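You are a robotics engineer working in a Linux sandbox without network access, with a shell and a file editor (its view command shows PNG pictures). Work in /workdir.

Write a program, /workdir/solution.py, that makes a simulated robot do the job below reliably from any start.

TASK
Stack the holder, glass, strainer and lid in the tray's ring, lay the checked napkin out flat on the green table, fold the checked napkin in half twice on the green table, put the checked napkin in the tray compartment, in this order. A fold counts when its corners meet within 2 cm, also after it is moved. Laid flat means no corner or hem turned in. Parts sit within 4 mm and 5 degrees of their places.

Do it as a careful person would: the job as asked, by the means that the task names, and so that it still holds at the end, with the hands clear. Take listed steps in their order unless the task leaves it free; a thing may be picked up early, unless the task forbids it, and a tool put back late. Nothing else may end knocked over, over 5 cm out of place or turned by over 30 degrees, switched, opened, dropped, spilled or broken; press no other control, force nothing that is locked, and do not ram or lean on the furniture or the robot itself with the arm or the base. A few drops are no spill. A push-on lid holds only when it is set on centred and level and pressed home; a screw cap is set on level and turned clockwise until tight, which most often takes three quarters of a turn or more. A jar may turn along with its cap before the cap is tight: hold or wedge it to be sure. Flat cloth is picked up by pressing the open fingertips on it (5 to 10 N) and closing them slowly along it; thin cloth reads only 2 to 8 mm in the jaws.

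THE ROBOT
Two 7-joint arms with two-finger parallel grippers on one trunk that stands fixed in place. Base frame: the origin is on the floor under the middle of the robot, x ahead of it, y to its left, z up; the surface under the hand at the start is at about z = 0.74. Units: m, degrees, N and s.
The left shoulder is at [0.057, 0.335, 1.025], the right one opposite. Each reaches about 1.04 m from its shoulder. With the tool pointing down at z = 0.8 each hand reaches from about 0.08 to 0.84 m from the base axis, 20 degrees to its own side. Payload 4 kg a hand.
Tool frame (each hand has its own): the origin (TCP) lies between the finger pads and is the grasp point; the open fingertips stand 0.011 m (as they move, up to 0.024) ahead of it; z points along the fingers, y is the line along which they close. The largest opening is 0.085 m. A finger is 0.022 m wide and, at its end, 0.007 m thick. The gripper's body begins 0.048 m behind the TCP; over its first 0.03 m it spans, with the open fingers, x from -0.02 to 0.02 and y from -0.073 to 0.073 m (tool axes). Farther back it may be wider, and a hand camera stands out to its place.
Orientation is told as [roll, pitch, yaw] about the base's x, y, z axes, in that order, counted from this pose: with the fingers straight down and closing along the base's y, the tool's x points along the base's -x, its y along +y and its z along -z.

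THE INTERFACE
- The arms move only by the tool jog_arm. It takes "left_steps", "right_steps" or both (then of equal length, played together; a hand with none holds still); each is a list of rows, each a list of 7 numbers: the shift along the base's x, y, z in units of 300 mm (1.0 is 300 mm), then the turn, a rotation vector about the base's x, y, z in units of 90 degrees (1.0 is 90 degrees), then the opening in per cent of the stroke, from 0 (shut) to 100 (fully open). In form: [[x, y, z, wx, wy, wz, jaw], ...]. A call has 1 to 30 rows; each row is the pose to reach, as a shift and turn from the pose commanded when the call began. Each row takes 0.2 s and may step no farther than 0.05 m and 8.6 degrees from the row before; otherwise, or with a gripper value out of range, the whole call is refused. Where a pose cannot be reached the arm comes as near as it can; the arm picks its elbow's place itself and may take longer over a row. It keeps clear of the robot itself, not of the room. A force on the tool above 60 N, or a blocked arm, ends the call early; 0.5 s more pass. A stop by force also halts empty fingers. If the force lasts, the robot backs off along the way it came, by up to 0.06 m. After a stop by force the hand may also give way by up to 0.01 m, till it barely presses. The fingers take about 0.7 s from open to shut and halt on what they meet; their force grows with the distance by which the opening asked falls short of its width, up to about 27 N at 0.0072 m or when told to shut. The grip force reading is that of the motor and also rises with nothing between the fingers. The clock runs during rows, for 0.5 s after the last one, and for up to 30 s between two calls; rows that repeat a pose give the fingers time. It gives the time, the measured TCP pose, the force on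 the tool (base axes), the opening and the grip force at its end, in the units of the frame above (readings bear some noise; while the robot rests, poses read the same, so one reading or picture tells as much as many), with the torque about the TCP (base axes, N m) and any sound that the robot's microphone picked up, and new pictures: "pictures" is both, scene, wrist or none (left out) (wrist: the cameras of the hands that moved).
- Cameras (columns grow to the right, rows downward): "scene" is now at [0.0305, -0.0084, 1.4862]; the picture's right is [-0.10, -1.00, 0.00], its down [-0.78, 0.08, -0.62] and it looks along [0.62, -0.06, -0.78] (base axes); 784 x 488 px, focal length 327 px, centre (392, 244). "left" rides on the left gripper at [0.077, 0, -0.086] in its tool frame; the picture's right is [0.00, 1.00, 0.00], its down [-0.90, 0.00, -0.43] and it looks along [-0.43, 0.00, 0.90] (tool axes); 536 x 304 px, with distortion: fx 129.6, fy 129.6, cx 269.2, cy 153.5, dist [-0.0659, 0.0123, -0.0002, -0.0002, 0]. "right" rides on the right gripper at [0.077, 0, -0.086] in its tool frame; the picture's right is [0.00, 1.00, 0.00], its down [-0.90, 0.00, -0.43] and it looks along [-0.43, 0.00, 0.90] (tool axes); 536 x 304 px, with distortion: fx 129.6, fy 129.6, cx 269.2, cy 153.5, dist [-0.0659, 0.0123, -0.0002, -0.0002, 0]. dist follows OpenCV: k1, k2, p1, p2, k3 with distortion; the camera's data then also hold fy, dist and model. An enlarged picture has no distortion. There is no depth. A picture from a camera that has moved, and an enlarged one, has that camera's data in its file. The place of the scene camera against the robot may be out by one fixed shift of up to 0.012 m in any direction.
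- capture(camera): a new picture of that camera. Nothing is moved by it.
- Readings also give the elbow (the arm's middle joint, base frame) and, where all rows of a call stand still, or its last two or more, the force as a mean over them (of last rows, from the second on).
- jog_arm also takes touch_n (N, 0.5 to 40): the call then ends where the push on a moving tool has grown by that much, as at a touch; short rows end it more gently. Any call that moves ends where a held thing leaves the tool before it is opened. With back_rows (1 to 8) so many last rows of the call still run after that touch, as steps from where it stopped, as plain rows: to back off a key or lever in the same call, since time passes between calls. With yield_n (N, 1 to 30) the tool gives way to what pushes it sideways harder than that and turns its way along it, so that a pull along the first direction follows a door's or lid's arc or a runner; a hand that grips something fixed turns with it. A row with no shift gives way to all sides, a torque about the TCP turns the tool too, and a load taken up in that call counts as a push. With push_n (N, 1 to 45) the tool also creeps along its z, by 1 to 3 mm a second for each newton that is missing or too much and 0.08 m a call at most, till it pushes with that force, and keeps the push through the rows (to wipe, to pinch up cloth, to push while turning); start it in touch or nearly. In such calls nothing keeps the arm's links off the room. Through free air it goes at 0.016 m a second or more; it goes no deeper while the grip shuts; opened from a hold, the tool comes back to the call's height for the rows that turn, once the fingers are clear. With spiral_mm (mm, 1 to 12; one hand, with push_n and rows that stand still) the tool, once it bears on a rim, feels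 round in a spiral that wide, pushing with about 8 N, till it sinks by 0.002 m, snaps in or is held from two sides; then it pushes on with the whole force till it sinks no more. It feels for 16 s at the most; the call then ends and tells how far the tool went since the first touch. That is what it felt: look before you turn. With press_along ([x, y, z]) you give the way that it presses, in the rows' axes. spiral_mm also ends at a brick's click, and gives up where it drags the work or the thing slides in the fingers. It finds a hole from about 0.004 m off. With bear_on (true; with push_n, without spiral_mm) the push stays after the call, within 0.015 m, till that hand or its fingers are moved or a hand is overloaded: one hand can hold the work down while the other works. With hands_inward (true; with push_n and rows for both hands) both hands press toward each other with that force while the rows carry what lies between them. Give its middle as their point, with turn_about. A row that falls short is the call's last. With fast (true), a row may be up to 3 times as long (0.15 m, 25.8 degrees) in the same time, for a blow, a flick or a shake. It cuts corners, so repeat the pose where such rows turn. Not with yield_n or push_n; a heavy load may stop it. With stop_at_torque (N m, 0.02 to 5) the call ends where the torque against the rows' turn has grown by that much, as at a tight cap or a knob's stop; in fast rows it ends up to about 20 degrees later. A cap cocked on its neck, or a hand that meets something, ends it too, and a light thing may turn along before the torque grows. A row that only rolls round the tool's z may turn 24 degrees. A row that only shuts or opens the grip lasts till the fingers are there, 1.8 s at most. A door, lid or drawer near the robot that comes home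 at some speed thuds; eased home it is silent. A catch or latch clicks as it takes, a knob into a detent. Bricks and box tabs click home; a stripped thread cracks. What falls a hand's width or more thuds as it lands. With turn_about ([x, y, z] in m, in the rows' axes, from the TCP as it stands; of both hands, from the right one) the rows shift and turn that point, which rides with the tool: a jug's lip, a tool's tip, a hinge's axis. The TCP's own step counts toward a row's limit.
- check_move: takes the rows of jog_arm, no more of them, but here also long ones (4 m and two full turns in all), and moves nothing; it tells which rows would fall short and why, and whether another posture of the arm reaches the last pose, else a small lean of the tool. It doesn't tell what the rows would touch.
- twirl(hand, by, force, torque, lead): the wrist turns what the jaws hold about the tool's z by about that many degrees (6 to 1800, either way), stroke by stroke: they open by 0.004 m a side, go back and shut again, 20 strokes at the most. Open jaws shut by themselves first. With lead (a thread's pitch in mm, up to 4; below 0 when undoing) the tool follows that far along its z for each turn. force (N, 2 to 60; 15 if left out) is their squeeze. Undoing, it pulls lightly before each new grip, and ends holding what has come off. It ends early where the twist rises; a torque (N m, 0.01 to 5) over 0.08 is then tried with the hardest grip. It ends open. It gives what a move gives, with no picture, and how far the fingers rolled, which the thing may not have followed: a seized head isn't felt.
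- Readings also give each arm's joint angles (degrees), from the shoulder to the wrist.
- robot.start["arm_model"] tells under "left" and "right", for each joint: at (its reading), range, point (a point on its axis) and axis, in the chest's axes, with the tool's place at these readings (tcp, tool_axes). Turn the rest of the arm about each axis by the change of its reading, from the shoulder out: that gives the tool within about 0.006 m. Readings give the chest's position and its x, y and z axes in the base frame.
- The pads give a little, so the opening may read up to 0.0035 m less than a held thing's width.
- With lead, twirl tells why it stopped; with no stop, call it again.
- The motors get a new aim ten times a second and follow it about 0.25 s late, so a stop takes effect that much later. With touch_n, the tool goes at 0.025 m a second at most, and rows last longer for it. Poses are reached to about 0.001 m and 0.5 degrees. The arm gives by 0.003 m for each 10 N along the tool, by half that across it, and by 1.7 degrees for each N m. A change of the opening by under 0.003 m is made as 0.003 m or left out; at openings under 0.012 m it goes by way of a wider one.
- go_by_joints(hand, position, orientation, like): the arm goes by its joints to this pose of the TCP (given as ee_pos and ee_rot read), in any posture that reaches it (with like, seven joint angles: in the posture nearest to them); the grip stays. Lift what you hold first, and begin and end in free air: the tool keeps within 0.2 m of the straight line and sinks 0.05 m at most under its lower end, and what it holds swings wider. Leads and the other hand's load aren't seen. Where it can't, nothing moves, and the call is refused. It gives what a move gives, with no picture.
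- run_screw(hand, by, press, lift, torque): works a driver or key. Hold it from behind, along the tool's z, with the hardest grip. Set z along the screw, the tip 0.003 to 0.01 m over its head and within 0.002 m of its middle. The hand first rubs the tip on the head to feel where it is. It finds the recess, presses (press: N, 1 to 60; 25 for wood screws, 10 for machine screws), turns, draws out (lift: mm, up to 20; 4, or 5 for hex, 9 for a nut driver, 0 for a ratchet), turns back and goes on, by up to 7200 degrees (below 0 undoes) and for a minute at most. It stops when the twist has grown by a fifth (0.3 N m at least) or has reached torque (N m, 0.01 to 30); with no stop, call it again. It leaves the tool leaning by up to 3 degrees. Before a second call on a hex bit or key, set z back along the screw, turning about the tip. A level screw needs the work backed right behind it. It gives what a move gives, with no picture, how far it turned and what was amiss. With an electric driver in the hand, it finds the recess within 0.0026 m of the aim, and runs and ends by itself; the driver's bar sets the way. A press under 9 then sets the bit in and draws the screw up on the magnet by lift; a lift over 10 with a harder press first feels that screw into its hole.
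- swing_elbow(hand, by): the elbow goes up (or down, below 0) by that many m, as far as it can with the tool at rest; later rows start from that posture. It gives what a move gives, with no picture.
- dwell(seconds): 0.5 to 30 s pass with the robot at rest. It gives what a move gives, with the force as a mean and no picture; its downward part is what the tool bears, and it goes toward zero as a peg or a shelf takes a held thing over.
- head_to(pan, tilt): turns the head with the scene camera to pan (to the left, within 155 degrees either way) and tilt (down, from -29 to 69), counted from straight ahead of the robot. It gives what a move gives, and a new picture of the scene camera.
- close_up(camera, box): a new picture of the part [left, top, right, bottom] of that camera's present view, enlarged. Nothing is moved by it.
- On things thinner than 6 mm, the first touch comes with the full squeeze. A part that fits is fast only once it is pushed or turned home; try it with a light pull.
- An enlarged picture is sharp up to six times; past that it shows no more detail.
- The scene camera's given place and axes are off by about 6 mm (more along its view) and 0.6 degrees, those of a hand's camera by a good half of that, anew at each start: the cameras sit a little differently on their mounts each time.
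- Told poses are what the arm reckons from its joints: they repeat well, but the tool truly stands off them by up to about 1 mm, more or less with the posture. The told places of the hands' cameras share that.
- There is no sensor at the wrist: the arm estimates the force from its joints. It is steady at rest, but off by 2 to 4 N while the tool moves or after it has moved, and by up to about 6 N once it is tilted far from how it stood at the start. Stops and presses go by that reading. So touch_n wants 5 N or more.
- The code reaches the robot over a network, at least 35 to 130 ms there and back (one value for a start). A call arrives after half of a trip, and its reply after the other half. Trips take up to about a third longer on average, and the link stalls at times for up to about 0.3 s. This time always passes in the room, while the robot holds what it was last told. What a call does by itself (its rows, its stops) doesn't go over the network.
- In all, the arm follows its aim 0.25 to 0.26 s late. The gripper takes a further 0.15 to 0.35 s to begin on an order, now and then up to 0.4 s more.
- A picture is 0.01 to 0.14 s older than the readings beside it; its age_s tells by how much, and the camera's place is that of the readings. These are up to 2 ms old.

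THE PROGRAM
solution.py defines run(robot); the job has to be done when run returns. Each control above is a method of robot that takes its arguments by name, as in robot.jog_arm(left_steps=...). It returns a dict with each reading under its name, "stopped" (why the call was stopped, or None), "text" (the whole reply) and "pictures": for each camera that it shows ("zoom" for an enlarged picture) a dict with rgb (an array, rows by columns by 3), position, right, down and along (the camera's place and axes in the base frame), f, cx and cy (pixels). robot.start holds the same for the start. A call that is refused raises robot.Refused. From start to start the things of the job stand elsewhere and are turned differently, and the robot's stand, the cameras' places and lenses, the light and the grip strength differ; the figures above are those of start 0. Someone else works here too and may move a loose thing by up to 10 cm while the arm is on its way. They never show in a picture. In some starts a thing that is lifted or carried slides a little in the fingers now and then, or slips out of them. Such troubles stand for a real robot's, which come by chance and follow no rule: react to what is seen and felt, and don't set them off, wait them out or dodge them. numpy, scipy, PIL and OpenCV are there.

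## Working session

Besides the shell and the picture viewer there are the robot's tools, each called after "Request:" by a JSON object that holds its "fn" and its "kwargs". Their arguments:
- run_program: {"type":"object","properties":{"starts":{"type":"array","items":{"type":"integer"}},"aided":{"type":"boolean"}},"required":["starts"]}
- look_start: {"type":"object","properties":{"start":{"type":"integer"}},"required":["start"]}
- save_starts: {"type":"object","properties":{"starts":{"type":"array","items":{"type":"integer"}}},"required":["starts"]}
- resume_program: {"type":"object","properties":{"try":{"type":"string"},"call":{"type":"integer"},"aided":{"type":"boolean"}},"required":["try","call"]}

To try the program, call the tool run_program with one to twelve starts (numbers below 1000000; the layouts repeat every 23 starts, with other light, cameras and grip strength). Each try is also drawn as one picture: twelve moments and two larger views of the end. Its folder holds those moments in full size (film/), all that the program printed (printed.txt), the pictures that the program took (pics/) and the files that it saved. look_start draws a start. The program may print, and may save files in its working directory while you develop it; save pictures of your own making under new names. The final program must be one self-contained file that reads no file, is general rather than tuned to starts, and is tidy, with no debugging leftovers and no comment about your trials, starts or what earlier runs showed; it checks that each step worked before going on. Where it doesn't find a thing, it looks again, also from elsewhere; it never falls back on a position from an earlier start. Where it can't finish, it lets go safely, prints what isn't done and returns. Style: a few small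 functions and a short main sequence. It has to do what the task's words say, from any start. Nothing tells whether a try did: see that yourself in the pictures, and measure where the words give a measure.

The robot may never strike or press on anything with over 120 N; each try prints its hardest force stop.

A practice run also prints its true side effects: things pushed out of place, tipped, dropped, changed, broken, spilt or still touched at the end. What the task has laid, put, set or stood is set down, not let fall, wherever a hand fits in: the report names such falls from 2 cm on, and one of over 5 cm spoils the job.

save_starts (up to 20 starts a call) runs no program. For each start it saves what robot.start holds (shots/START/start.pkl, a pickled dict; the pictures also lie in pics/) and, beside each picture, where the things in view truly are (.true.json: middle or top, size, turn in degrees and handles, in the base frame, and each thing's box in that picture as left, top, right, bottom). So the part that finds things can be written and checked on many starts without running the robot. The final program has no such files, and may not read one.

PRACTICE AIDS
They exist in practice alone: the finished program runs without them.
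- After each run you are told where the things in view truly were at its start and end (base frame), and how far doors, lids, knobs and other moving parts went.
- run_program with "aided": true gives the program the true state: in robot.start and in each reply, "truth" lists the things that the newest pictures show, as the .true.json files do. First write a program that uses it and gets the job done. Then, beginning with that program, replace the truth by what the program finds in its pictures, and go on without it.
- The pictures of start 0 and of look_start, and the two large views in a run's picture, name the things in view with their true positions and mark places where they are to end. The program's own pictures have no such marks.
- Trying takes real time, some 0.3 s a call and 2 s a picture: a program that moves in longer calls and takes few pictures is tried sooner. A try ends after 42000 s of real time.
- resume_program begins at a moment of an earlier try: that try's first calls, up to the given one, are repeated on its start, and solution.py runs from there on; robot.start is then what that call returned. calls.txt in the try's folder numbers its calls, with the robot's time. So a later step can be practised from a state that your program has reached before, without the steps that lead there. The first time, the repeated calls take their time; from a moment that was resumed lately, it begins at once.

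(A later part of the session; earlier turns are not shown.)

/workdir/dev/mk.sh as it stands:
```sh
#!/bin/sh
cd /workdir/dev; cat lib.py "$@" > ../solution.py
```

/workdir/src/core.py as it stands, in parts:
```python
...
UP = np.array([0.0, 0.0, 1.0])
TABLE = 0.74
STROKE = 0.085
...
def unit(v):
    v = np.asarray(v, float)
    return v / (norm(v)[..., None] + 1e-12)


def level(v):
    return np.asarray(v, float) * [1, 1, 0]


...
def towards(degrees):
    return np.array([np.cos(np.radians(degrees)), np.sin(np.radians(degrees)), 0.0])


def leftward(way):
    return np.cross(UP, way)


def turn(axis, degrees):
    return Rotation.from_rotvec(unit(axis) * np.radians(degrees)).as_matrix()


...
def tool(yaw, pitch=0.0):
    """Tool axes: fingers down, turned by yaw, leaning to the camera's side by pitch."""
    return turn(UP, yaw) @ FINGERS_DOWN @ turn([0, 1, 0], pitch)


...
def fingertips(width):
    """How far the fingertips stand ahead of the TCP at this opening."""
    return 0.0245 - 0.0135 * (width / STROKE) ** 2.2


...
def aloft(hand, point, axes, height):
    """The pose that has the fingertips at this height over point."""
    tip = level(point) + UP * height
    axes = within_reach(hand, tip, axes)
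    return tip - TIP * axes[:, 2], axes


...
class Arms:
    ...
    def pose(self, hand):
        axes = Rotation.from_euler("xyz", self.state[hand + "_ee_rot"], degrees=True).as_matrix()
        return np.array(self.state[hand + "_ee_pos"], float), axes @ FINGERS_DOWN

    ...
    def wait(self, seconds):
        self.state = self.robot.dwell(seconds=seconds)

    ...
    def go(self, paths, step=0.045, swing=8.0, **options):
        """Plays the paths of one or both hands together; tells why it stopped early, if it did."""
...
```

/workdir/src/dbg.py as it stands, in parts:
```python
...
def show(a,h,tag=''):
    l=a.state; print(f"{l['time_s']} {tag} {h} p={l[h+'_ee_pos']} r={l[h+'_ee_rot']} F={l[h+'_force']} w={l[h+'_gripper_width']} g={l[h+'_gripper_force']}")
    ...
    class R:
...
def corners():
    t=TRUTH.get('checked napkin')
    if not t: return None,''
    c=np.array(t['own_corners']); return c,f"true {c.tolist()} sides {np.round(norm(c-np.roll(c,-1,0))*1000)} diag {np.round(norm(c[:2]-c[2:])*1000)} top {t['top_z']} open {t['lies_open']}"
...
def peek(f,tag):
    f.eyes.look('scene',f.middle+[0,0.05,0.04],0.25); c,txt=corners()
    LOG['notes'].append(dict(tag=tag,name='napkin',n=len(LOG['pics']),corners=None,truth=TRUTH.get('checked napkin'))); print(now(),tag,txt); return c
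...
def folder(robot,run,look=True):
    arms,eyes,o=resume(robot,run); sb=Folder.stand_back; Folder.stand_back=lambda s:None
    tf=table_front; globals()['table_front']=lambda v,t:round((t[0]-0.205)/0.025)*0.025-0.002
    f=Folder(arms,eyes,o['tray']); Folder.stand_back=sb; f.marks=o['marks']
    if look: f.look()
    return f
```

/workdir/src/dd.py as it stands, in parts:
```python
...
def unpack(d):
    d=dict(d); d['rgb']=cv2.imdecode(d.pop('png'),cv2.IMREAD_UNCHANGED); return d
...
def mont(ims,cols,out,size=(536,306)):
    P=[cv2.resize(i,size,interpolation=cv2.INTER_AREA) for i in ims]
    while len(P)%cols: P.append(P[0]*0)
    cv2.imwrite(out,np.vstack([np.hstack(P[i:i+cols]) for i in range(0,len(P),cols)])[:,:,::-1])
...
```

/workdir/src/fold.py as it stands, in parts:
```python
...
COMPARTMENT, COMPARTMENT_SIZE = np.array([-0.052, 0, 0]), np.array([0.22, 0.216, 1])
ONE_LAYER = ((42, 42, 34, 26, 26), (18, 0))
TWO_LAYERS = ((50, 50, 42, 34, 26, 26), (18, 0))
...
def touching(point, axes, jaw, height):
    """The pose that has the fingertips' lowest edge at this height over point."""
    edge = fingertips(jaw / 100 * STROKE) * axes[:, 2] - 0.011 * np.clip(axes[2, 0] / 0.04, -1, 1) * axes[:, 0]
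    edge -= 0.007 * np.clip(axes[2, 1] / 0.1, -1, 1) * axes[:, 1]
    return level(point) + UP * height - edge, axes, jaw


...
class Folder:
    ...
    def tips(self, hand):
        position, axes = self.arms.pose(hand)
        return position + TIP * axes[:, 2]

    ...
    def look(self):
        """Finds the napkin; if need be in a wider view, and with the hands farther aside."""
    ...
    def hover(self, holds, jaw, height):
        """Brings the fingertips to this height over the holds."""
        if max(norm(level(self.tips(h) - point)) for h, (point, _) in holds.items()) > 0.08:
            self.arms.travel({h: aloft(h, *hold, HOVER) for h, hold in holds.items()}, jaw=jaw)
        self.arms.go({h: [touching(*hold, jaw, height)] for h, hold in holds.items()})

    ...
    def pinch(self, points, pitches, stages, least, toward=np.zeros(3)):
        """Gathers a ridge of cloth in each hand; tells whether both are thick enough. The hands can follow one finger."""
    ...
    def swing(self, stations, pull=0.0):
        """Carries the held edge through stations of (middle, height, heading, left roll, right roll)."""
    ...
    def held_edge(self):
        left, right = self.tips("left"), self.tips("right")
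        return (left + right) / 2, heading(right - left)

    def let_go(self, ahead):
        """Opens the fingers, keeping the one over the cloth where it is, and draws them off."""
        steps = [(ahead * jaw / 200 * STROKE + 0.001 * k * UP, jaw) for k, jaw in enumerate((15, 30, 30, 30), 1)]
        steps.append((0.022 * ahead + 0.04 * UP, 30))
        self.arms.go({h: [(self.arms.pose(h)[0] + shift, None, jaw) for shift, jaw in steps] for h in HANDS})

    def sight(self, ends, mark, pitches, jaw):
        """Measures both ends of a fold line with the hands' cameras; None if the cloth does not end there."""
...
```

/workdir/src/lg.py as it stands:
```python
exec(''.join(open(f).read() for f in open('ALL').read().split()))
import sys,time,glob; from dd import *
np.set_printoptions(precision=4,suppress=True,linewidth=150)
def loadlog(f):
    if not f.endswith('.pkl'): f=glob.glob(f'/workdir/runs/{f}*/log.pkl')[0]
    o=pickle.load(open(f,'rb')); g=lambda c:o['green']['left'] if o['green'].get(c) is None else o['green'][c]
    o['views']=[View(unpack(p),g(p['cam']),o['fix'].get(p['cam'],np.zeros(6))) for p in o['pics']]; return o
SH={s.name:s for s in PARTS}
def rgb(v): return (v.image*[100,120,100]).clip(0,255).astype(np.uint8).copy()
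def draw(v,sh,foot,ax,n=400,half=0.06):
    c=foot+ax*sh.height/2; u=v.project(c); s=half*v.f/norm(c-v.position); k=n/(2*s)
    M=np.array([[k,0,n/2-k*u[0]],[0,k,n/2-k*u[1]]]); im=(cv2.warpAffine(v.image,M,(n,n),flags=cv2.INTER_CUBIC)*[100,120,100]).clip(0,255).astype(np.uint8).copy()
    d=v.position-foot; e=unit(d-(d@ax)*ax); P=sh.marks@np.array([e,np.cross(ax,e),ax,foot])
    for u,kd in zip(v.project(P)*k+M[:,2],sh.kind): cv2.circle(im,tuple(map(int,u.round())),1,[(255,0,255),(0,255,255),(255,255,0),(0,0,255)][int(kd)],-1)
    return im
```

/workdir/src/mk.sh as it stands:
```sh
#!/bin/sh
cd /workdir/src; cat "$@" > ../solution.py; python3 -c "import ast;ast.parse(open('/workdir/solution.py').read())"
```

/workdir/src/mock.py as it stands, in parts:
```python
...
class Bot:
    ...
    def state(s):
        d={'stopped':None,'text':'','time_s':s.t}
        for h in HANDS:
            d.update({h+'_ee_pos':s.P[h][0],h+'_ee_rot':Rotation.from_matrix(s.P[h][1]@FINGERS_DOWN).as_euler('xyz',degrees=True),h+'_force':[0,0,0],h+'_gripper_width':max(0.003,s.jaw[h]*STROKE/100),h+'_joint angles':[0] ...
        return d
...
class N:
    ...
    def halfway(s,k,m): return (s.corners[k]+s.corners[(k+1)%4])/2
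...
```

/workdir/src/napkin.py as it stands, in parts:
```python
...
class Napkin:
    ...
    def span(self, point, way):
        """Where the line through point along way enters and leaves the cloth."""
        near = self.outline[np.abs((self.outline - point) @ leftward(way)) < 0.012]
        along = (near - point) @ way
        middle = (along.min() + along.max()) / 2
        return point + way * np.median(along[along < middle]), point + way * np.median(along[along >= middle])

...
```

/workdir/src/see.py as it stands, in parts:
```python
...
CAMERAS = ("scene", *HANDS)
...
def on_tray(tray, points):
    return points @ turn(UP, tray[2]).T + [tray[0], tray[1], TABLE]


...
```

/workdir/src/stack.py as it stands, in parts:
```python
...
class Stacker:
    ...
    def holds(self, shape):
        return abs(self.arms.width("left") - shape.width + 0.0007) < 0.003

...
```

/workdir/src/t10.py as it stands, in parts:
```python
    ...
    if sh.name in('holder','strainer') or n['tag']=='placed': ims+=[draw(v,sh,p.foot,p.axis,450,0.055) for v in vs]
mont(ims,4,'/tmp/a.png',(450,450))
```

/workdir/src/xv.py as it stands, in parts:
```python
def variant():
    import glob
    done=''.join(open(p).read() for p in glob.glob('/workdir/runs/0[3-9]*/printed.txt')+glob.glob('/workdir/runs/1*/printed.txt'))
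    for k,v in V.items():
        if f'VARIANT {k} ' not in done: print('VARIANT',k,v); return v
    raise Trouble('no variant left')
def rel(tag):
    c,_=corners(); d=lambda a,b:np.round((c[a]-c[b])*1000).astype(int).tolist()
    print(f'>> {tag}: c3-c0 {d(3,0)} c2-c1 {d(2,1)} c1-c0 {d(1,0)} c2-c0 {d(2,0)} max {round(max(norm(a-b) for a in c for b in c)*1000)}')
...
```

Request:
{"fn": "resume_program", "kwargs": {"try": "040_start70", "call": 121, "aided": true}}

```text
start 70: the program ran to its end; ended at 162 s after 19 calls; force stops 0; side effects: none; picture: runs/042_start70/film.png
truly, at the start (base frame, m): glass holder middle [0.712, 0.372, 0.774], turned 6.0 degrees; tea glass middle [0.578, 0.415, 0.795], turned -13.0 degrees; tea strainer middle [0.47, 0.384, 0.783], turned -90.0 degrees; strainer lid middle [0.389, 0.403, 0.766], turned 74.0 degrees; checked napkin middle [0.562, -0.107, 0.751], its own corners [[0.485, 0.031, 0.741], [0.366, -0.135, 0.741], [0.649, -0.214, 0.741], [0.757, -0.072, 0.741]], 57% lying open; green table top [0.665, 0.11, 0.74], turned -90.0 degrees; tray compartment top [0.478, 0.195, 0.746], turned -90.0 degrees; narrow board middle [0.525, 0.384, 0.746], turned -90.0 degrees; tea tray middle [0.53, 0.195, 0.75], turned -90.0 degrees
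truly, at the end (base frame, m): glass holder middle [0.712, 0.372, 0.774], turned 6.0 degrees; tea glass middle [0.578, 0.415, 0.795], turned -13.0 degrees; tea strainer middle [0.47, 0.384, 0.783], turned -90.0 degrees; strainer lid middle [0.389, 0.403, 0.766], turned 74.0 degrees; checked napkin middle [0.473, 0.205, 0.749], its own corners [[0.547, 0.118, 0.747], [0.553, 0.144, 0.751], [0.557, 0.144, 0.75], [0.553, 0.125, 0.747]], 27% lying open; green table top [0.665, 0.11, 0.74], turned -90.0 degrees; tray compartment top [0.478, 0.195, 0.746], turned -90.0 degrees; narrow board middle [0.525, 0.384, 0.746], turned -90.0 degrees; tea tray middle [0.53, 0.195, 0.75], turned -90.0 degrees
VARIANT c1 {}
front 0.323 left 0.07675925837901225
146.1 start rel right tip [[123, -16, -2], [136, -6, 1], [134, -3, 0], [131, -10, -2]] max 17 w [(0.0065, 15.3, -1.3), (0.0065, 9.5, 1.2)]
Traceback (most recent call last):
  File "solution.py", line 1420, in g
    try: after(r,*a,**k)
         ~~~~~^^^^^^^^^^
TypeError: swung() takes 3 positional arguments but 4 were given
148.8 hang rel right tip [[3, -20, -144], [13, 2, -140], [15, 2, -147], [3, -16, -147]] max 25 w [(0.0042, 7.8, -1.9), (0.0034, 29.7, 3.9)]
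152.3 st rel right tip [[-2, -18, -145], [6, 5, -141], [8, 3, -147], [-1, -14, -148]] max 25 w [(0.0042, 8.0, -1.6), (0.0034, 29.8, 2.5)]
153.6 st rel right tip [[0, -16, -133], [29, 6, -122], [33, 6, -123], [6, -11, -133]] max 41 w [(0.0034, 8.3, -3.2), (0.0034, 29.7, 2.5)]
155.5 st rel right tip [[132, -19, -14], [140, 5, -10], [144, 5, -11], [138, -12, -14]] max 27 w [(0.0042, 7.8, -1.9), (0.0034, 29.1, 3.4)]
157.2 released rel right tip [[151, -19, -52], [157, 7, -48], [161, 7, -49], [157, -12, -52]] max 28 w [(0.0258, 0.0, 0.7), (0.0255, 0.0, 1.7)]
162.3 look true [[0.547, 0.118, 0.747], [0.553, 0.144, 0.751], [0.557, 0.144, 0.75], [0.553, 0.125, 0.747]] sides [27.  4. 20.  9.] diag [28. 19.] top 0.766 open 0.27
      seen [[0.399, 0.281], [0.404, 0.121], [0.549, 0.126], [0.54, 0.297]] share 0.257 err  checks [5.67, 4.94, 5.84, 4.89] sharp [8.8, 8.9, 6.2, 7.8]
>> END: c3-c0 [6, 7, 0] c2-c1 [4, 0, -1] c1-c0 [6, 26, 4] c2-c0 [10, 26, 3] max 28
real 230.2471489906311
```

```bash
cd /workdir/src; cat >> xv.py <<'EOF'
def pinch1(f,holds,stages,toward=np.zeros(3)):
    arms=f.arms; jaw=stages[0][0]
    f.hover(holds,jaw,0.79); offset=max(0.0,*(arms.state[h+'_force'][2] for h in holds))
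    arms.go({h:[touching(*hold,jaw,TABLE+0.008)] for h,hold in holds.items()},step=0.021); pressing=dict(push_n=8+offset,press_along=[0,0,-1])
    for stage in stages:
        paths={h:[] for h in holds}
        for h,(_,axes) in holds.items():
            tip=arms.pose(h)[0]+axes[:,2]*fingertips(arms.jaw[h]/100*STROKE)
            for k,jaw in enumerate(stage):
                nudge=0.001*level(axes[:,0])*(k%2==0 and jaw>0); follow=toward*(arms.jaw[h]-jaw)/200*STROKE
                paths[h].append((tip+nudge+follow-axes[:,2]*fingertips(jaw/100*STROKE),axes,jaw))
        arms.go(paths,**pressing)
def slide(f,inside=0.024,high=0.06,pitch=8,roll=20,jaw=50,along=0.0):
    A=f.arms; Y=towards(90); X=towards(0); n=f.napkin; edge=n.span(n.centre+(along-0.005)*X,Y)[1]
    axes=tool(-180,pitch); p=edge+(jaw/200*STROKE-inside)*Y; print('edge',edge)
    pinch1(f,{'left':(p,axes)},((jaw,jaw,42,34,26,26),(18,9,0)),-Y); show(A,'left','scooped'); peek(f,'scooped'); rel('scooped')
    f.eyes.look('left',A.pose('left')[0],0.1)
    s=f.tips('left'); end=on_tray(f.tray,COMPARTMENT+[along,0.08-inside+0.012,0]); rim=np.array([end[0],f.left,0]); R=lambda r:turn(X,-r)@axes
    A.go({'left':[aloft('left',s+0.003*Y,R(0),TABLE+0.015),aloft('left',s+0.03*Y,R(roll*0.4),TABLE+0.04),aloft('left',rim-0.03*Y,R(roll),TABLE+high)]},step=0.025); peek(f,'at rim'); rel('at rim')
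    A.go({'left':[aloft('left',rim+0.05*Y,R(roll),TABLE+high)]},step=0.025); f.middle=on_tray(f.tray,COMPARTMENT); peek(f,'on rim'); rel('on rim')
    A.go({'left':[aloft('left',end-0.04*Y,R(roll),TABLE+0.035),aloft('left',end,R(roll),TABLE+0.018)]},step=0.025); peek(f,'in'); rel('in')
    steps=[(Y*j/200*STROKE+0.002*k*UP,j) for k,j in enumerate((15,30,30,30),1)]+[(0.018*Y+0.045*UP,30)]
    A.go({'left':[(A.pose('left')[0]+d,None,j) for d,j in steps]})
    f.middle=on_tray(f.tray,COMPARTMENT+0.012*UP); f.park['left']=f.middle+[-0.05,0.3,0.22],tool(-255); f.look(); rel('END')
def sheet(run,t0,cols=3,size=(560,350),crop=5): pass
EOF
cat > x9.py <<'EOF'
V={'d1':dict()}
def dev(robot):
    v=variant(); f=folder(robot,'035'); slide(f,**v)
EOF
./mk.sh $(cat ALL) dbg.py xv.py x9.py; cat > sheet.py <<'EOF'
exec(open('lg.py').read())
def sheet(runs,t0=0,t1=1e9,cols=3,size=(520,325),crop=0.12,cams=CAMERAS):
    ims=[]
    for r in runs:
        P=loadlog(r)['pics']; last=None
        for p in P:
            if t0<p['t']<t1 and p['cam'] in cams and (p['cam'],p['t'])!=last:
                im=unpack(p)['rgb']; h,w=im.shape[:2]; last=p['cam'],p['t']
                if p['cam']=='scene': im=im[int(h*crop):int(h*(1-crop)),int(w*crop):int(w*(1-crop))]
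                im=cv2.resize(im,size,interpolation=cv2.INTER_AREA); cv2.putText(im,f"{r} {p['t']}",(5,18),0,0.6,(255,255,255),2); ims.append(im)
    mont(ims,cols,'/tmp/a.png',size); print(len(ims))
EOF
```

```text
(no output)
```

Request:
{"fn": "resume_program", "kwargs": {"try": "040_start70", "call": 115, "aided": true}}

```text
start 70: the program ran to its end; ended at 158 s after 23 calls; force stops 0; side effects: none; picture: runs/043_start70/film.png
truly, at the start (base frame, m): glass holder middle [0.712, 0.372, 0.774], turned 6.0 degrees; tea glass middle [0.578, 0.415, 0.795], turned -13.0 degrees; tea strainer middle [0.47, 0.384, 0.783], turned -90.0 degrees; strainer lid middle [0.389, 0.403, 0.766], turned 74.0 degrees; checked napkin middle [0.562, -0.107, 0.751], its own corners [[0.485, 0.031, 0.741], [0.366, -0.135, 0.741], [0.649, -0.214, 0.741], [0.757, -0.072, 0.741]], 57% lying open; green table top [0.665, 0.11, 0.74], turned -90.0 degrees; tray compartment top [0.478, 0.195, 0.746], turned -90.0 degrees; narrow board middle [0.525, 0.384, 0.746], turned -90.0 degrees; tea tray middle [0.53, 0.195, 0.75], turned -90.0 degrees
truly, at the end (base frame, m): glass holder middle [0.712, 0.372, 0.774], turned 6.0 degrees; tea glass middle [0.578, 0.415, 0.795], turned -13.0 degrees; tea strainer middle [0.47, 0.385, 0.783], turned -90.0 degrees; strainer lid middle [0.389, 0.403, 0.766], turned 74.0 degrees; checked napkin middle [0.466, 0.169, 0.752], its own corners [[0.439, 0.026, 0.741], [0.543, 0.146, 0.752], [0.533, 0.126, 0.755], [0.45, 0.031, 0.741]], 34% lying open; green table top [0.665, 0.11, 0.74], turned -90.0 degrees; tray compartment top [0.478, 0.195, 0.746], turned -90.0 degrees; narrow board middle [0.525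, 0.384, 0.746], turned -90.0 degrees; tea tray middle [0.53, 0.195, 0.75], turned -90.0 degrees
VARIANT d1 {}
front 0.323 left 0.07675925837901225
136.1 look true [[0.616, -0.275, 0.741], [0.625, -0.272, 0.744], [0.625, -0.264, 0.744], [0.622, -0.27, 0.741]] sides [10.  8.  7.  8.] diag [15.  5.] top 0.759 open 0.27
      seen [[0.477, -0.12], [0.48, -0.284], [0.629, -0.274], [0.635, -0.114]] share 0.250 err  checks [5.8, 5.1, 5.38, 5.39] sharp [9.5, 9.5, 8.7, 10.2]
edge [ 0.5502 -0.1187  0.741 ]
145.1 scooped left p=[0.5584, -0.1433, 0.7672] r=[0.0, 8.0, 180.0] F=[-0.5, -0.2, 5.1] w=0.0019 g=9.2
145.1 scooped true [[0.614, -0.279, 0.741], [0.627, -0.269, 0.745], [0.624, -0.27, 0.743], [0.62, -0.275, 0.741]] sides [17.  4.  7.  7.] diag [14. 10.] top 0.766 open 0.25
>> scooped: c3-c0 [6, 4, 0] c2-c1 [-3, -1, -2] c1-c0 [13, 10, 4] c2-c0 [10, 9, 2] max 17
148.4 at rim true [[0.515, -0.167, 0.741], [0.566, -0.03, 0.746], [0.562, -0.05, 0.745], [0.523, -0.164, 0.741]] sides [146.  20. 121.   9.] diag [126. 141.] top 0.814 open 0.3
>> at rim: c3-c0 [8, 3, 0] c2-c1 [-4, -20, -1] c1-c0 [51, 137, 5] c2-c0 [47, 117, 4] max 146
149.9 on rim true [[0.475, -0.099, 0.741], [0.553, 0.025, 0.747], [0.545, 0.008, 0.745], [0.484, -0.097, 0.741]] sides [147.  19. 121.   9.] diag [128. 140.] top 0.817 open 0.31
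>> on rim: c3-c0 [9, 2, 0] c2-c1 [-8, -17, -2] c1-c0 [78, 124, 6] c2-c0 [70, 107, 4] max 147
151.9 in true [[0.44, 0.021, 0.741], [0.543, 0.141, 0.752], [0.533, 0.122, 0.756], [0.451, 0.026, 0.741]] sides [159.  22. 127.  12.] diag [138. 148.] top 0.775 open 0.33
>> in: c3-c0 [11, 5, 0] c2-c1 [-10, -19, 4] c1-c0 [103, 120, 11] c2-c0 [93, 101, 15] max 159
158.3 look true [[0.439, 0.026, 0.741], [0.543, 0.146, 0.752], [0.533, 0.126, 0.755], [0.45, 0.031, 0.741]] sides [159.  23. 127.  12.] diag [138. 148.] top 0.771 open 0.34
      seen [[0.392, 0.182], [0.433, 0.027], [0.565, 0.113], [0.549, 0.291]] share 0.323 err  checks [5.5, 5.44, 6.25, 5.67] sharp [1.5, 8.1, 9.6, 10.1]
>> END: c3-c0 [11, 5, 0] c2-c1 [-10, -20, 3] c1-c0 [104, 120, 11] c2-c0 [94, 100, 14] max 159
real 234.30354237556458
```

```bash
cd /workdir/src; python3 - <<'EOF'
exec(open('sheet.py').read())
sheet(['043'],140)
EOF
```

```text
6
```

View /tmp/a.png

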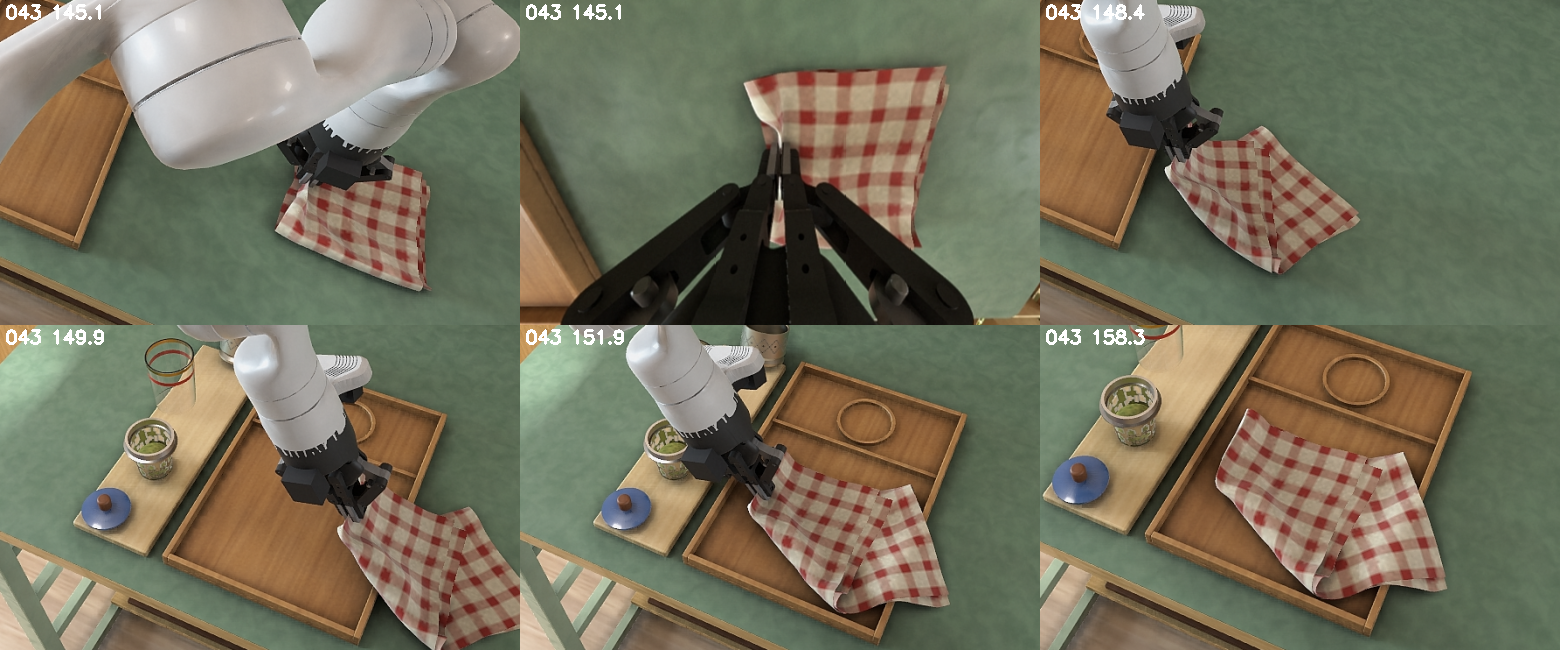

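```bash
cd /workdir/src; cat >> xv.py <<'EOF'
def fold2t(f,insets=(-0.002,0.0035),pitches=(14,-12),stages=TWO_LAYERS,bias=(0,0),pull=0.003,roll=-25,low=0.014):
    n,mark=f.napkin,f.marks[1]; ends=f.sight(n.span(n.halfway(1,mark),-leftward(unit(n.corners[3]-n.corners[0]))),mark,pitches,stages[0][0]); way=unit(ends[1]-ends[0]); far=leftward(way)
    f.pinch((ends[0]+insets[0]*way+bias[0]*far,ends[1]-insets[1]*way+bias[1]*far),pitches,stages,0.0008); rel('pinched2')
    middle,way=f.held_edge(); f.swing([(middle,h,way,0,0) for h in (0.03,0.175)],pull=pull); rel('hang2')
    lay2(f,roll,low)
def lay2(f,roll=-25,low=0.014):
    middle,way=f.held_edge(); end,ahead=np.array([on_tray(f.tray,COMPARTMENT)[0],min(f.left-0.09,-0.13),TABLE]),towards(90)
    f.swing([((middle+end-0.19*ahead)/2,0.175,way/2,-20,-5),(end-0.19*ahead,0.175,0,-35,-10),(end-0.155*ahead,0.14,0,-35,-12),(end-0.08*ahead,0.08,0,-30,-20),(end,low,0,roll,roll)])
    peek(f,'laid'); rel('laid2'); f.let_go(ahead); f.look(); rel('FOLD2')
EOF
cat > x9.py <<'EOF'
V={'e1':dict(pitches=(14,-8))}
def dev(robot):
    v=variant(); f=folder(robot,'035'); fold2t(f,**v); slide(f)
EOF
./mk.sh $(cat ALL) dbg.py xv.py x9.py
```

```text
(no output)
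```

Request:
{"fn": "resume_program", "kwargs": {"try": "039_start70", "call": 89, "aided": true}}

```text
start 70: the program ran to its end; ended at 160 s after 44 calls; force stops 0; side effects: none; picture: runs/044_start70/film.png
truly, at the start (base frame, m): glass holder middle [0.712, 0.372, 0.774], turned 6.0 degrees; tea glass middle [0.578, 0.415, 0.795], turned -13.0 degrees; tea strainer middle [0.47, 0.384, 0.783], turned -90.0 degrees; strainer lid middle [0.389, 0.403, 0.766], turned 74.0 degrees; checked napkin middle [0.562, -0.107, 0.751], its own corners [[0.485, 0.031, 0.741], [0.366, -0.135, 0.741], [0.649, -0.214, 0.741], [0.757, -0.072, 0.741]], 57% lying open; green table top [0.665, 0.11, 0.74], turned -90.0 degrees; tray compartment top [0.478, 0.195, 0.746], turned -90.0 degrees; narrow board middle [0.525, 0.384, 0.746], turned -90.0 degrees; tea tray middle [0.53, 0.195, 0.75], turned -90.0 degrees
truly, at the end (base frame, m): glass holder middle [0.712, 0.372, 0.774], turned 6.0 degrees; tea glass middle [0.578, 0.415, 0.795], turned -13.0 degrees; tea strainer middle [0.47, 0.385, 0.783], turned -90.0 degrees; strainer lid middle [0.389, 0.403, 0.766], turned 74.0 degrees; checked napkin middle [0.471, 0.199, 0.749], its own corners [[0.558, 0.128, 0.747], [0.544, 0.126, 0.747], [0.536, 0.124, 0.747], [0.551, 0.123, 0.747]], 28% lying open; green table top [0.665, 0.11, 0.74], turned -90.0 degrees; tray compartment top [0.478, 0.195, 0.746], turned -90.0 degrees; narrow board middle [0.525, 0.384, 0.746], turned -90.0 degrees; tea tray middle [0.53, 0.195, 0.75], turned -90.0 degrees
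.502, -0.274, 0.771], [0.497, -0.264, 0.767], [0.482, -0.274, 0.768]] sides [22. 12. 18.  5.] diag [22. 20.] top 0.927 open 0.05
>> hang2: c3-c0 [2, 4, -3] c2-c1 [-5, 10, -4] c1-c0 [22, 4, 0] c2-c0 [17, 14, -4] max 22
128.7 laid true [[0.56, -0.27, 0.741], [0.552, -0.262, 0.741], [0.542, -0.269, 0.741], [0.556, -0.273, 0.741]] sides [11. 12. 15.  5.] diag [18. 12.] top 0.768 open 0.26
>> laid2: c3-c0 [-4, -3, 0] c2-c1 [-10, -7, 0] c1-c0 [-8, 8, 0] c2-c0 [-18, 1, 0] max 18
136.5 look true [[0.561, -0.268, 0.741], [0.553, -0.26, 0.741], [0.543, -0.267, 0.741], [0.557, -0.271, 0.741]] sides [11. 12. 15.  5.] diag [18. 12.] top 0.76 open 0.28
      seen [[0.403, -0.12], [0.393, -0.267], [0.561, -0.27], [0.569, -0.117]] share 0.262 err  checks [4.76, 5.65, 5.24, 5.91] sharp [7.6, 8.4, 7.9, 9.4]
>> FOLD2: c3-c0 [-4, -3, 0] c2-c1 [-10, -7, 0] c1-c0 [-8, 8, 0] c2-c0 [-18, 1, 0] max 18
edge [ 0.4766 -0.1161  0.741 ]
146.3 scooped left p=[0.4853, -0.1404, 0.7675] r=[0.0, 8.3, 179.9] F=[0.2, 1.3, 8.6] w=0.0053 g=5.1
146.3 scooped true [[0.564, -0.274, 0.741], [0.553, -0.269, 0.741], [0.542, -0.276, 0.741], [0.557, -0.28, 0.741]] sides [12. 13. 16.  9.] diag [22. 12.] top 0.763 open 0.26
>> scooped: c3-c0 [-7, -6, 0] c2-c1 [-11, -7, 0] c1-c0 [-11, 5, 0] c2-c0 [-22, -2, 0] max 22
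149.2 at rim true [[0.56, -0.065, 0.741], [0.548, -0.061, 0.741], [0.538, -0.068, 0.741], [0.553, -0.071, 0.741]] sides [13. 12. 15.  9.] diag [22. 11.] top 0.81 open 0.23
>> at rim: c3-c0 [-7, -6, 0] c2-c1 [-10, -7, 0] c1-c0 [-12, 4, 0] c2-c0 [-22, -3, 0] max 22
150.8 on rim true [[0.559, 0.005, 0.741], [0.548, 0.009, 0.741], [0.537, 0.002, 0.741], [0.552, -0.001, 0.741]] sides [12. 13. 15.  9.] diag [22. 11.] top 0.813 open 0.25
>> on rim: c3-c0 [-7, -6, 0] c2-c1 [-11, -7, 0] c1-c0 [-11, 4, 0] c2-c0 [-22, -3, 0] max 22
152.7 in true [[0.559, 0.125, 0.747], [0.544, 0.123, 0.747], [0.536, 0.121, 0.747], [0.551, 0.12, 0.747]] sides [15.  8. 15.  9.] diag [23.  8.] top 0.772 open 0.27
>> in: c3-c0 [-8, -5, 0] c2-c1 [-8, -2, 0] c1-c0 [-15, -2, 0] c2-c0 [-23, -4, 0] max 23
159.6 look true [[0.558, 0.128, 0.747], [0.544, 0.126, 0.747], [0.536, 0.124, 0.747], [0.551, 0.123, 0.747]] sides [14.  8. 15.  9.] diag [22.  8.] top 0.767 open 0.28
      seen [[0.39, 0.273], [0.384, 0.122], [0.555, 0.129], [0.549, 0.282]] share 0.263 err  checks [5.09, 5.69, 5.23, 5.59] sharp [6.3, 9.7, 7.1, 8.1]
>> END: c3-c0 [-7, -5, 0] c2-c1 [-8, -2, 0] c1-c0 [-14, -2, 0] c2-c0 [-22, -4, 0] max 22
real 431.91384053230286
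```

```bash
cd /workdir/src; python3 - <<'EOF'
exec(open('sheet.py').read())
sheet(['044'],115,cols=4,size=(470,294),crop=0.2)
EOF
grep -n "jog" ../runs/044_start70/calls.txt | tail -24 | cut -d: -f2 | tr '\n' ';'
```

```text
15
86 104.2 s jog_arm;87 108.3 s jog_arm;97 113.2 s jog_arm;98 115.2 s jog_arm;101 116.4 s jog_arm;103 117.5 s jog_arm;104 119.3 s jog_arm;105 120.9 s jog_arm;109 123.1 s jog_arm;111 128.7 s jog_arm;113 131.2 s jog_arm;114 132.3 s jog_arm;115 136.5 s jog_arm;117 139.5 s jog_arm;118 141.4 s jog_arm;119 142.6 s jog_arm;120 145.1 s jog_arm;121 146.3 s jog_arm;124 149.2 s jog_arm;126 150.8 s jog_arm;128 152.7 s jog_arm;130 155.2 s jog_arm;131 156.4 s jog_arm;132 159.6 s jog_arm;
```

View /tmp/a.png

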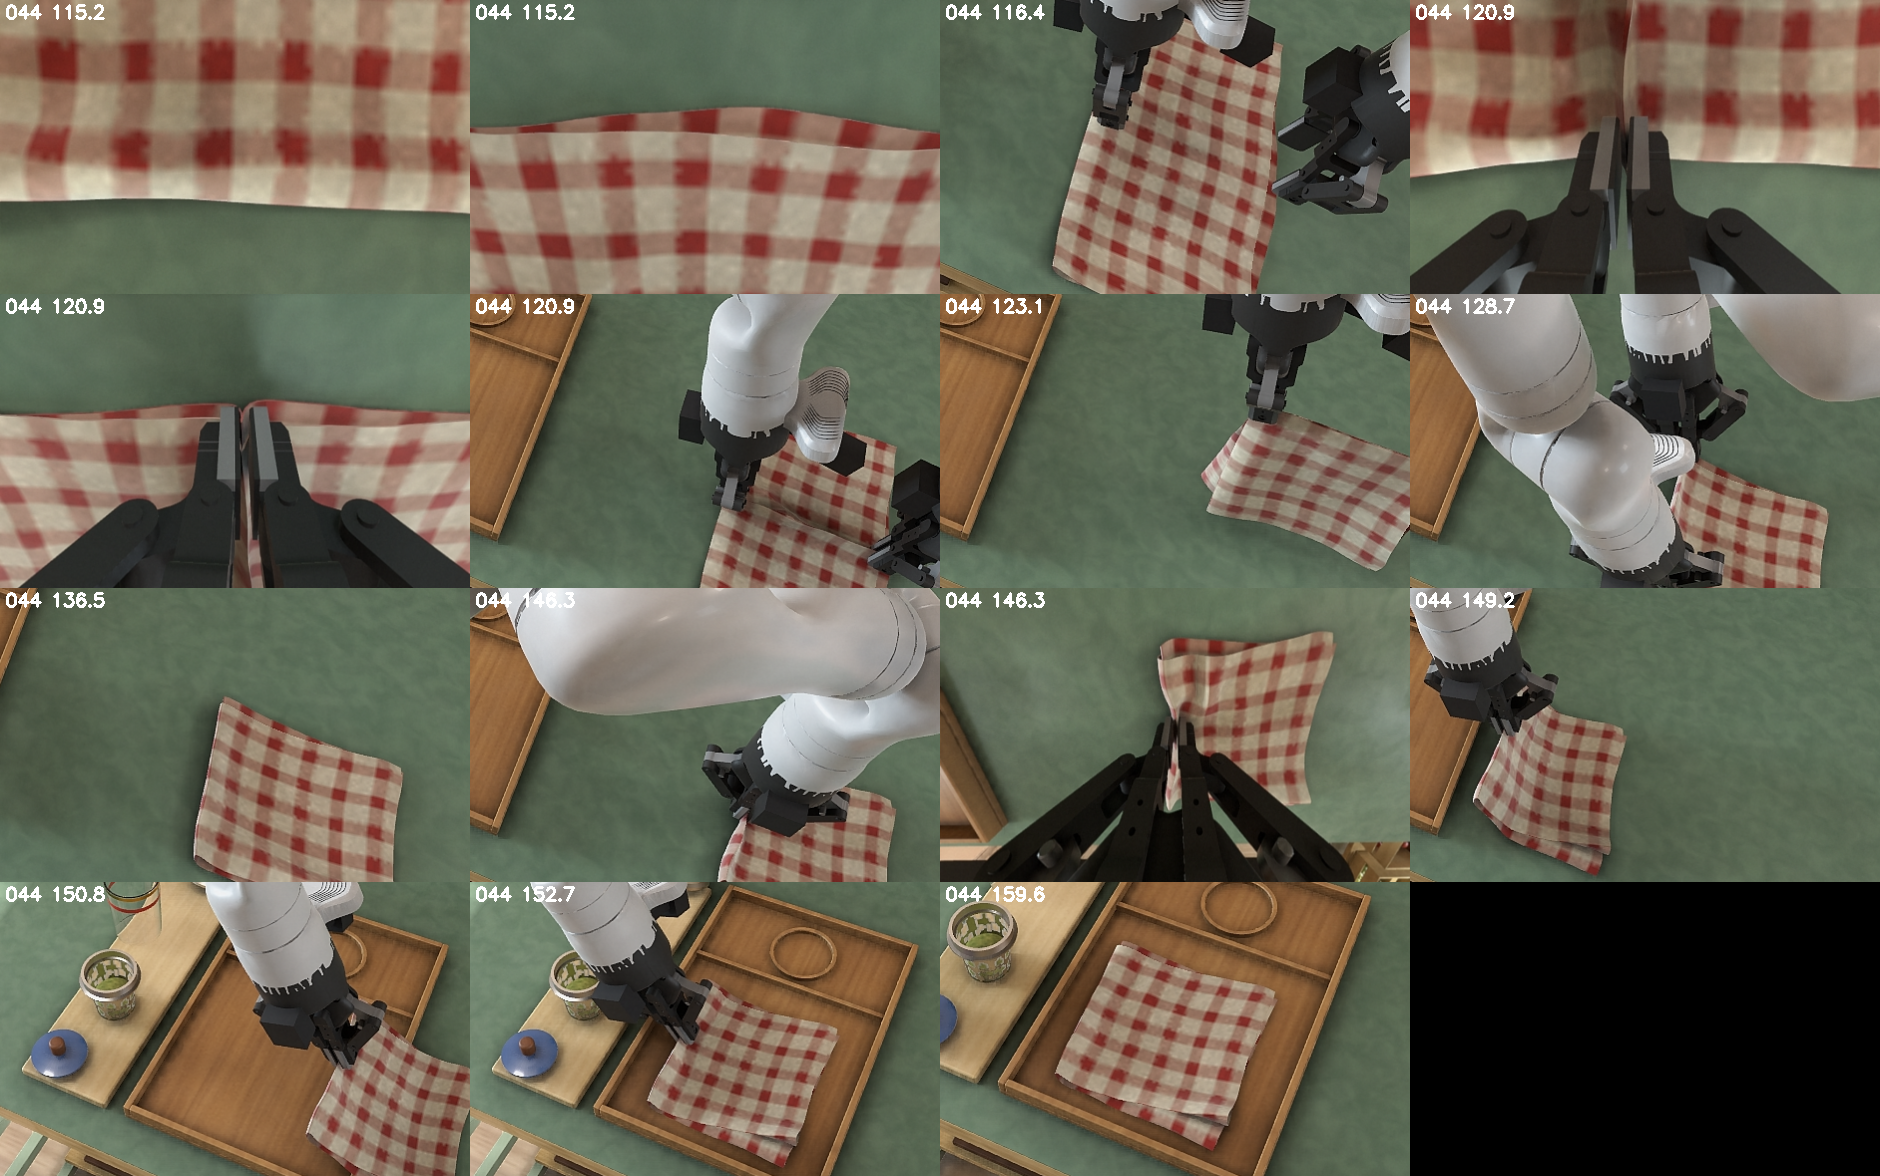

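```bash
cd /workdir/src; cat >> xv.py <<'EOF'
import builtins
def print(*a,**k):
    t=' '.join(map(str,a))
    if G.get('quiet') and (' true [' in t or t.startswith(('front','      along'))) and not t.startswith('>>'): return
    builtins.print(t)
G['quiet']=True
EOF
cat > x9.py <<'EOF'
V={'f1':dict(bias=(-0.004,-0.0015)),'f2':dict(bias=(-0.0015,-0.0015),insets=(0.005,0.0035)),'f3':dict(bias=(-0.0015,-0.0015),stages=ONE_LAYER,pull=0.0001)}
def dev(robot):
    v=variant(); f=folder(robot,'035'); fold2t(f,**v)
EOF
./mk.sh $(cat ALL) dbg.py xv.py x9.py
```

```text
(no output)
```

Request:
{"fn": "resume_program", "kwargs": {"try": "039_start70", "call": 89, "aided": true}}

```text
start 70: the program ran to its end; ended at 136 s after 27 calls; force stops 0; side effects: none; picture: runs/045_start70/film.png
truly, at the start (base frame, m): glass holder middle [0.712, 0.372, 0.774], turned 6.0 degrees; tea glass middle [0.578, 0.415, 0.795], turned -13.0 degrees; tea strainer middle [0.47, 0.384, 0.783], turned -90.0 degrees; strainer lid middle [0.389, 0.403, 0.766], turned 74.0 degrees; checked napkin middle [0.562, -0.107, 0.751], its own corners [[0.485, 0.031, 0.741], [0.366, -0.135, 0.741], [0.649, -0.214, 0.741], [0.757, -0.072, 0.741]], 57% lying open; green table top [0.665, 0.11, 0.74], turned -90.0 degrees; tray compartment top [0.478, 0.195, 0.746], turned -90.0 degrees; narrow board middle [0.525, 0.384, 0.746], turned -90.0 degrees; tea tray middle [0.53, 0.195, 0.75], turned -90.0 degrees
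truly, at the end (base frame, m): glass holder middle [0.712, 0.372, 0.774], turned 6.0 degrees; tea glass middle [0.578, 0.415, 0.795], turned -13.0 degrees; tea strainer middle [0.47, 0.384, 0.783], turned -90.0 degrees; strainer lid middle [0.389, 0.403, 0.766], turned 74.0 degrees; checked napkin middle [0.478, -0.193, 0.743], its own corners [[0.559, -0.27, 0.741], [0.551, -0.261, 0.741], [0.541, -0.27, 0.741], [0.554, -0.273, 0.741]], 27% lying open; green table top [0.665, 0.11, 0.74], turned -90.0 degrees; tray compartment top [0.478, 0.195, 0.746], turned -90.0 degrees; tea tray middle [0.53, 0.195, 0.75], turned -90.0 degrees; narrow board middle [0.525, 0.384, 0.746], turned -90.0 degrees
VARIANT f1 {'bias': (-0.004, -0.0015)}
114.4 sight -0.20748524858658512 shift [[1.8, 2.8], [-2.1, -0.4]] ends [[0.5008, -0.1179], [0.4948, -0.2794]]
      stagger [9.6 9.7]
120.9 pinch True [(0.0034, 8.4, 8.5), (0.0046, 15.4, 10.7)] drift [0.9, -0.2]
>> pinched2: c3-c0 [0, 2, 0] c2-c1 [-1, 3, -1] c1-c0 [283, -5, 1] c2-c0 [282, -2, 0] max 283
>> hang2: c3-c0 [2, 4, -3] c2-c1 [-13, 11, -6] c1-c0 [27, 3, 2] c2-c0 [14, 14, -4] max 27
>> laid2: c3-c0 [-5, -3, 0] c2-c1 [-10, -10, 0] c1-c0 [-8, 10, 0] c2-c0 [-18, 0, 0] max 18
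>> FOLD2: c3-c0 [-5, -3, 0] c2-c1 [-10, -9, 0] c1-c0 [-8, 9, 0] c2-c0 [-18, 0, 0] max 18
real 216.71756315231323
```

Request:
{"fn": "resume_program", "kwargs": {"try": "039_start70", "call": 89, "aided": true}}

```text
start 70: the program ran to its end; ended at 136 s after 27 calls; force stops 0; side effects: none; picture: runs/046_start70/film.png
truly, at the start (base frame, m): glass holder middle [0.712, 0.372, 0.774], turned 6.0 degrees; tea glass middle [0.578, 0.415, 0.795], turned -13.0 degrees; tea strainer middle [0.47, 0.384, 0.783], turned -90.0 degrees; strainer lid middle [0.389, 0.403, 0.766], turned 74.0 degrees; checked napkin middle [0.562, -0.107, 0.751], its own corners [[0.485, 0.031, 0.741], [0.366, -0.135, 0.741], [0.649, -0.214, 0.741], [0.757, -0.072, 0.741]], 57% lying open; green table top [0.665, 0.11, 0.74], turned -90.0 degrees; tray compartment top [0.478, 0.195, 0.746], turned -90.0 degrees; narrow board middle [0.525, 0.384, 0.746], turned -90.0 degrees; tea tray middle [0.53, 0.195, 0.75], turned -90.0 degrees
truly, at the end (base frame, m): glass holder middle [0.712, 0.372, 0.774], turned 6.0 degrees; tea glass middle [0.578, 0.415, 0.795], turned -13.0 degrees; tea strainer middle [0.47, 0.384, 0.783], turned -90.0 degrees; strainer lid middle [0.389, 0.403, 0.766], turned 74.0 degrees; checked napkin middle [0.477, -0.19, 0.743], its own corners [[0.559, -0.267, 0.741], [0.552, -0.257, 0.741], [0.54, -0.266, 0.741], [0.553, -0.27, 0.741]], 27% lying open; green table top [0.665, 0.11, 0.74], turned -90.0 degrees; tray compartment top [0.478, 0.195, 0.746], turned -90.0 degrees; tea tray middle [0.53, 0.195, 0.75], turned -90.0 degrees; narrow board middle [0.525, 0.384, 0.746], turned -90.0 degrees
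VARIANT f2 {'bias': (-0.0015, -0.0015), 'insets': (0.005, 0.0035)}
114.6 sight -0.20748524858658512 shift [[1.5, 2.9], [-2.1, -0.2]] ends [[0.5005, -0.1178], [0.4948, -0.2793]]
      stagger [9.7 9.6]
119.7 pinch True [(0.003, 14.3, 9.2), (0.0049, 15.4, 9.0)] drift [3.4, 1.4]
>> pinched2: c3-c0 [-1, 3, 0] c2-c1 [-1, 3, 0] c1-c0 [285, -12, 1] c2-c0 [284, -9, 1] max 286
>> hang2: c3-c0 [2, 3, -4] c2-c1 [2, 13, -7] c1-c0 [16, -1, 3] c2-c0 [18, 12, -4] max 22
>> laid2: c3-c0 [-6, -3, 0] c2-c1 [-11, -9, 0] c1-c0 [-7, 10, 0] c2-c0 [-18, 1, 0] max 18
>> FOLD2: c3-c0 [-6, -3, 0] c2-c1 [-12, -9, 0] c1-c0 [-7, 10, 0] c2-c0 [-19, 1, 0] max 19
real 304.17439365386963
```

Request:
{"fn": "resume_program", "kwargs": {"try": "039_start70", "call": 89, "aided": true}}

```text
start 70: the program ran to its end; ended at 123 s after 20 calls; force stops 0; side effects: tea napkin is still touched; picture: runs/047_start70/film.png
truly, at the start (base frame, m): glass holder middle [0.712, 0.372, 0.774], turned 6.0 degrees; tea glass middle [0.578, 0.415, 0.795], turned -13.0 degrees; tea strainer middle [0.47, 0.384, 0.783], turned -90.0 degrees; strainer lid middle [0.389, 0.403, 0.766], turned 74.0 degrees; checked napkin middle [0.562, -0.107, 0.751], its own corners [[0.485, 0.031, 0.741], [0.366, -0.135, 0.741], [0.649, -0.214, 0.741], [0.757, -0.072, 0.741]], 57% lying open; green table top [0.665, 0.11, 0.74], turned -90.0 degrees; tray compartment top [0.478, 0.195, 0.746], turned -90.0 degrees; narrow board middle [0.525, 0.384, 0.746], turned -90.0 degrees; tea tray middle [0.53, 0.195, 0.75], turned -90.0 degrees
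truly, at the end (base frame, m): glass holder middle [0.712, 0.372, 0.774], turned 6.0 degrees; tea glass middle [0.578, 0.415, 0.795], turned -13.0 degrees; tea strainer middle [0.47, 0.384, 0.783], turned -90.0 degrees; strainer lid middle [0.389, 0.403, 0.766], turned 74.0 degrees; checked napkin middle [0.497, -0.209, 0.756], its own corners [[0.382, -0.3, 0.741], [0.61, -0.293, 0.742], [0.612, -0.289, 0.742], [0.381, -0.297, 0.741]], 42% lying open; green table top [0.665, 0.11, 0.74], turned -90.0 degrees; tray compartment top [0.478, 0.195, 0.746], turned -90.0 degrees; tea tray middle [0.53, 0.195, 0.75], turned -90.0 degrees
VARIANT f3 {'bias': (-0.0015, -0.0015), 'stages': ((42, 42, 34, 26, 26), (18, 0)), 'pull': 0.0001}
114.6 sight -0.20748524858658512 shift [[0.9, 3.2], [-2.1, -0.4]] ends [[0.5, -0.1175], [0.4948, -0.2794]]
      stagger [9.8 9.5]
121.5 pinch True [(0.0011, 2.0, 8.7), (0.0042, 9.3, 7.0)] drift [0.3, -0.8]
>> pinched2: c3-c0 [-1, 3, 0] c2-c1 [1, 4, 0] c1-c0 [288, 3, 1] c2-c0 [289, 7, 1] max 290
123.0   STOP stopped in row 3 (left hand): the held thing left the tool; the commanded pose is now the measured one
123.0   ! stopped in row 3 (left hand): the held thing left the tool; the commanded pose is now the measured one
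TROUBLE what the hand held has slipped out
real 142.97283411026
```

```bash
cd /workdir/src; cat >> xv.py <<'EOF'
def lay2(f,roll=-25,low=0.014):
    o=G.get('lay',{}); rl=o.get('rolls',((-20,-5),(-35,-10),(-35,-12),(-30,-20),(-25,-25))); ob=o.get('oblique',0); yaw=o.get('yaw',0)
    middle,way=f.held_edge(); end,ahead=np.array([on_tray(f.tray,COMPARTMENT)[0],o.get('y',min(f.left-0.09,-0.13)),TABLE]),towards(90+ob)
    st=[((middle+end-0.19*ahead)/2,0.175,way/2),(end-0.19*ahead,0.175,yaw),(end-0.155*ahead,0.14,yaw),(end-0.08*ahead,0.08,yaw/2),(end,low,0)]
    st=[(*s,*r) for s,r in zip(st,rl)]
    if o.get('stop'): f.swing(st[:2]); f.arms.wait(0.5); peek(f,'turned'); rel('turned'); st=st[2:]
    f.swing(st); peek(f,'laid'); rel('laid2'); f.let_go(towards(90)); f.look(); rel('FOLD2')
EOF
cat > x9.py <<'EOF'
V={'g1':dict(y=-0.04,stop=1,rolls=((-5,-5),(-5,-5),(-8,-8),(-15,-15),(-25,-25))),'g2':dict(y=-0.04,stop=1,rolls=((0,-10),(0,-25),(0,-25),(-5,-25),(-15,-25))),'g3':dict(oblique=20,stop=1)}
def dev(robot):
    G['lay']=variant(); f=folder(robot,'035'); fold2t(f,bias=(-0.0015,-0.001),insets=(0.003,0.0035))
EOF
./mk.sh $(cat ALL) dbg.py xv.py x9.py
```

```text
(no output)
```

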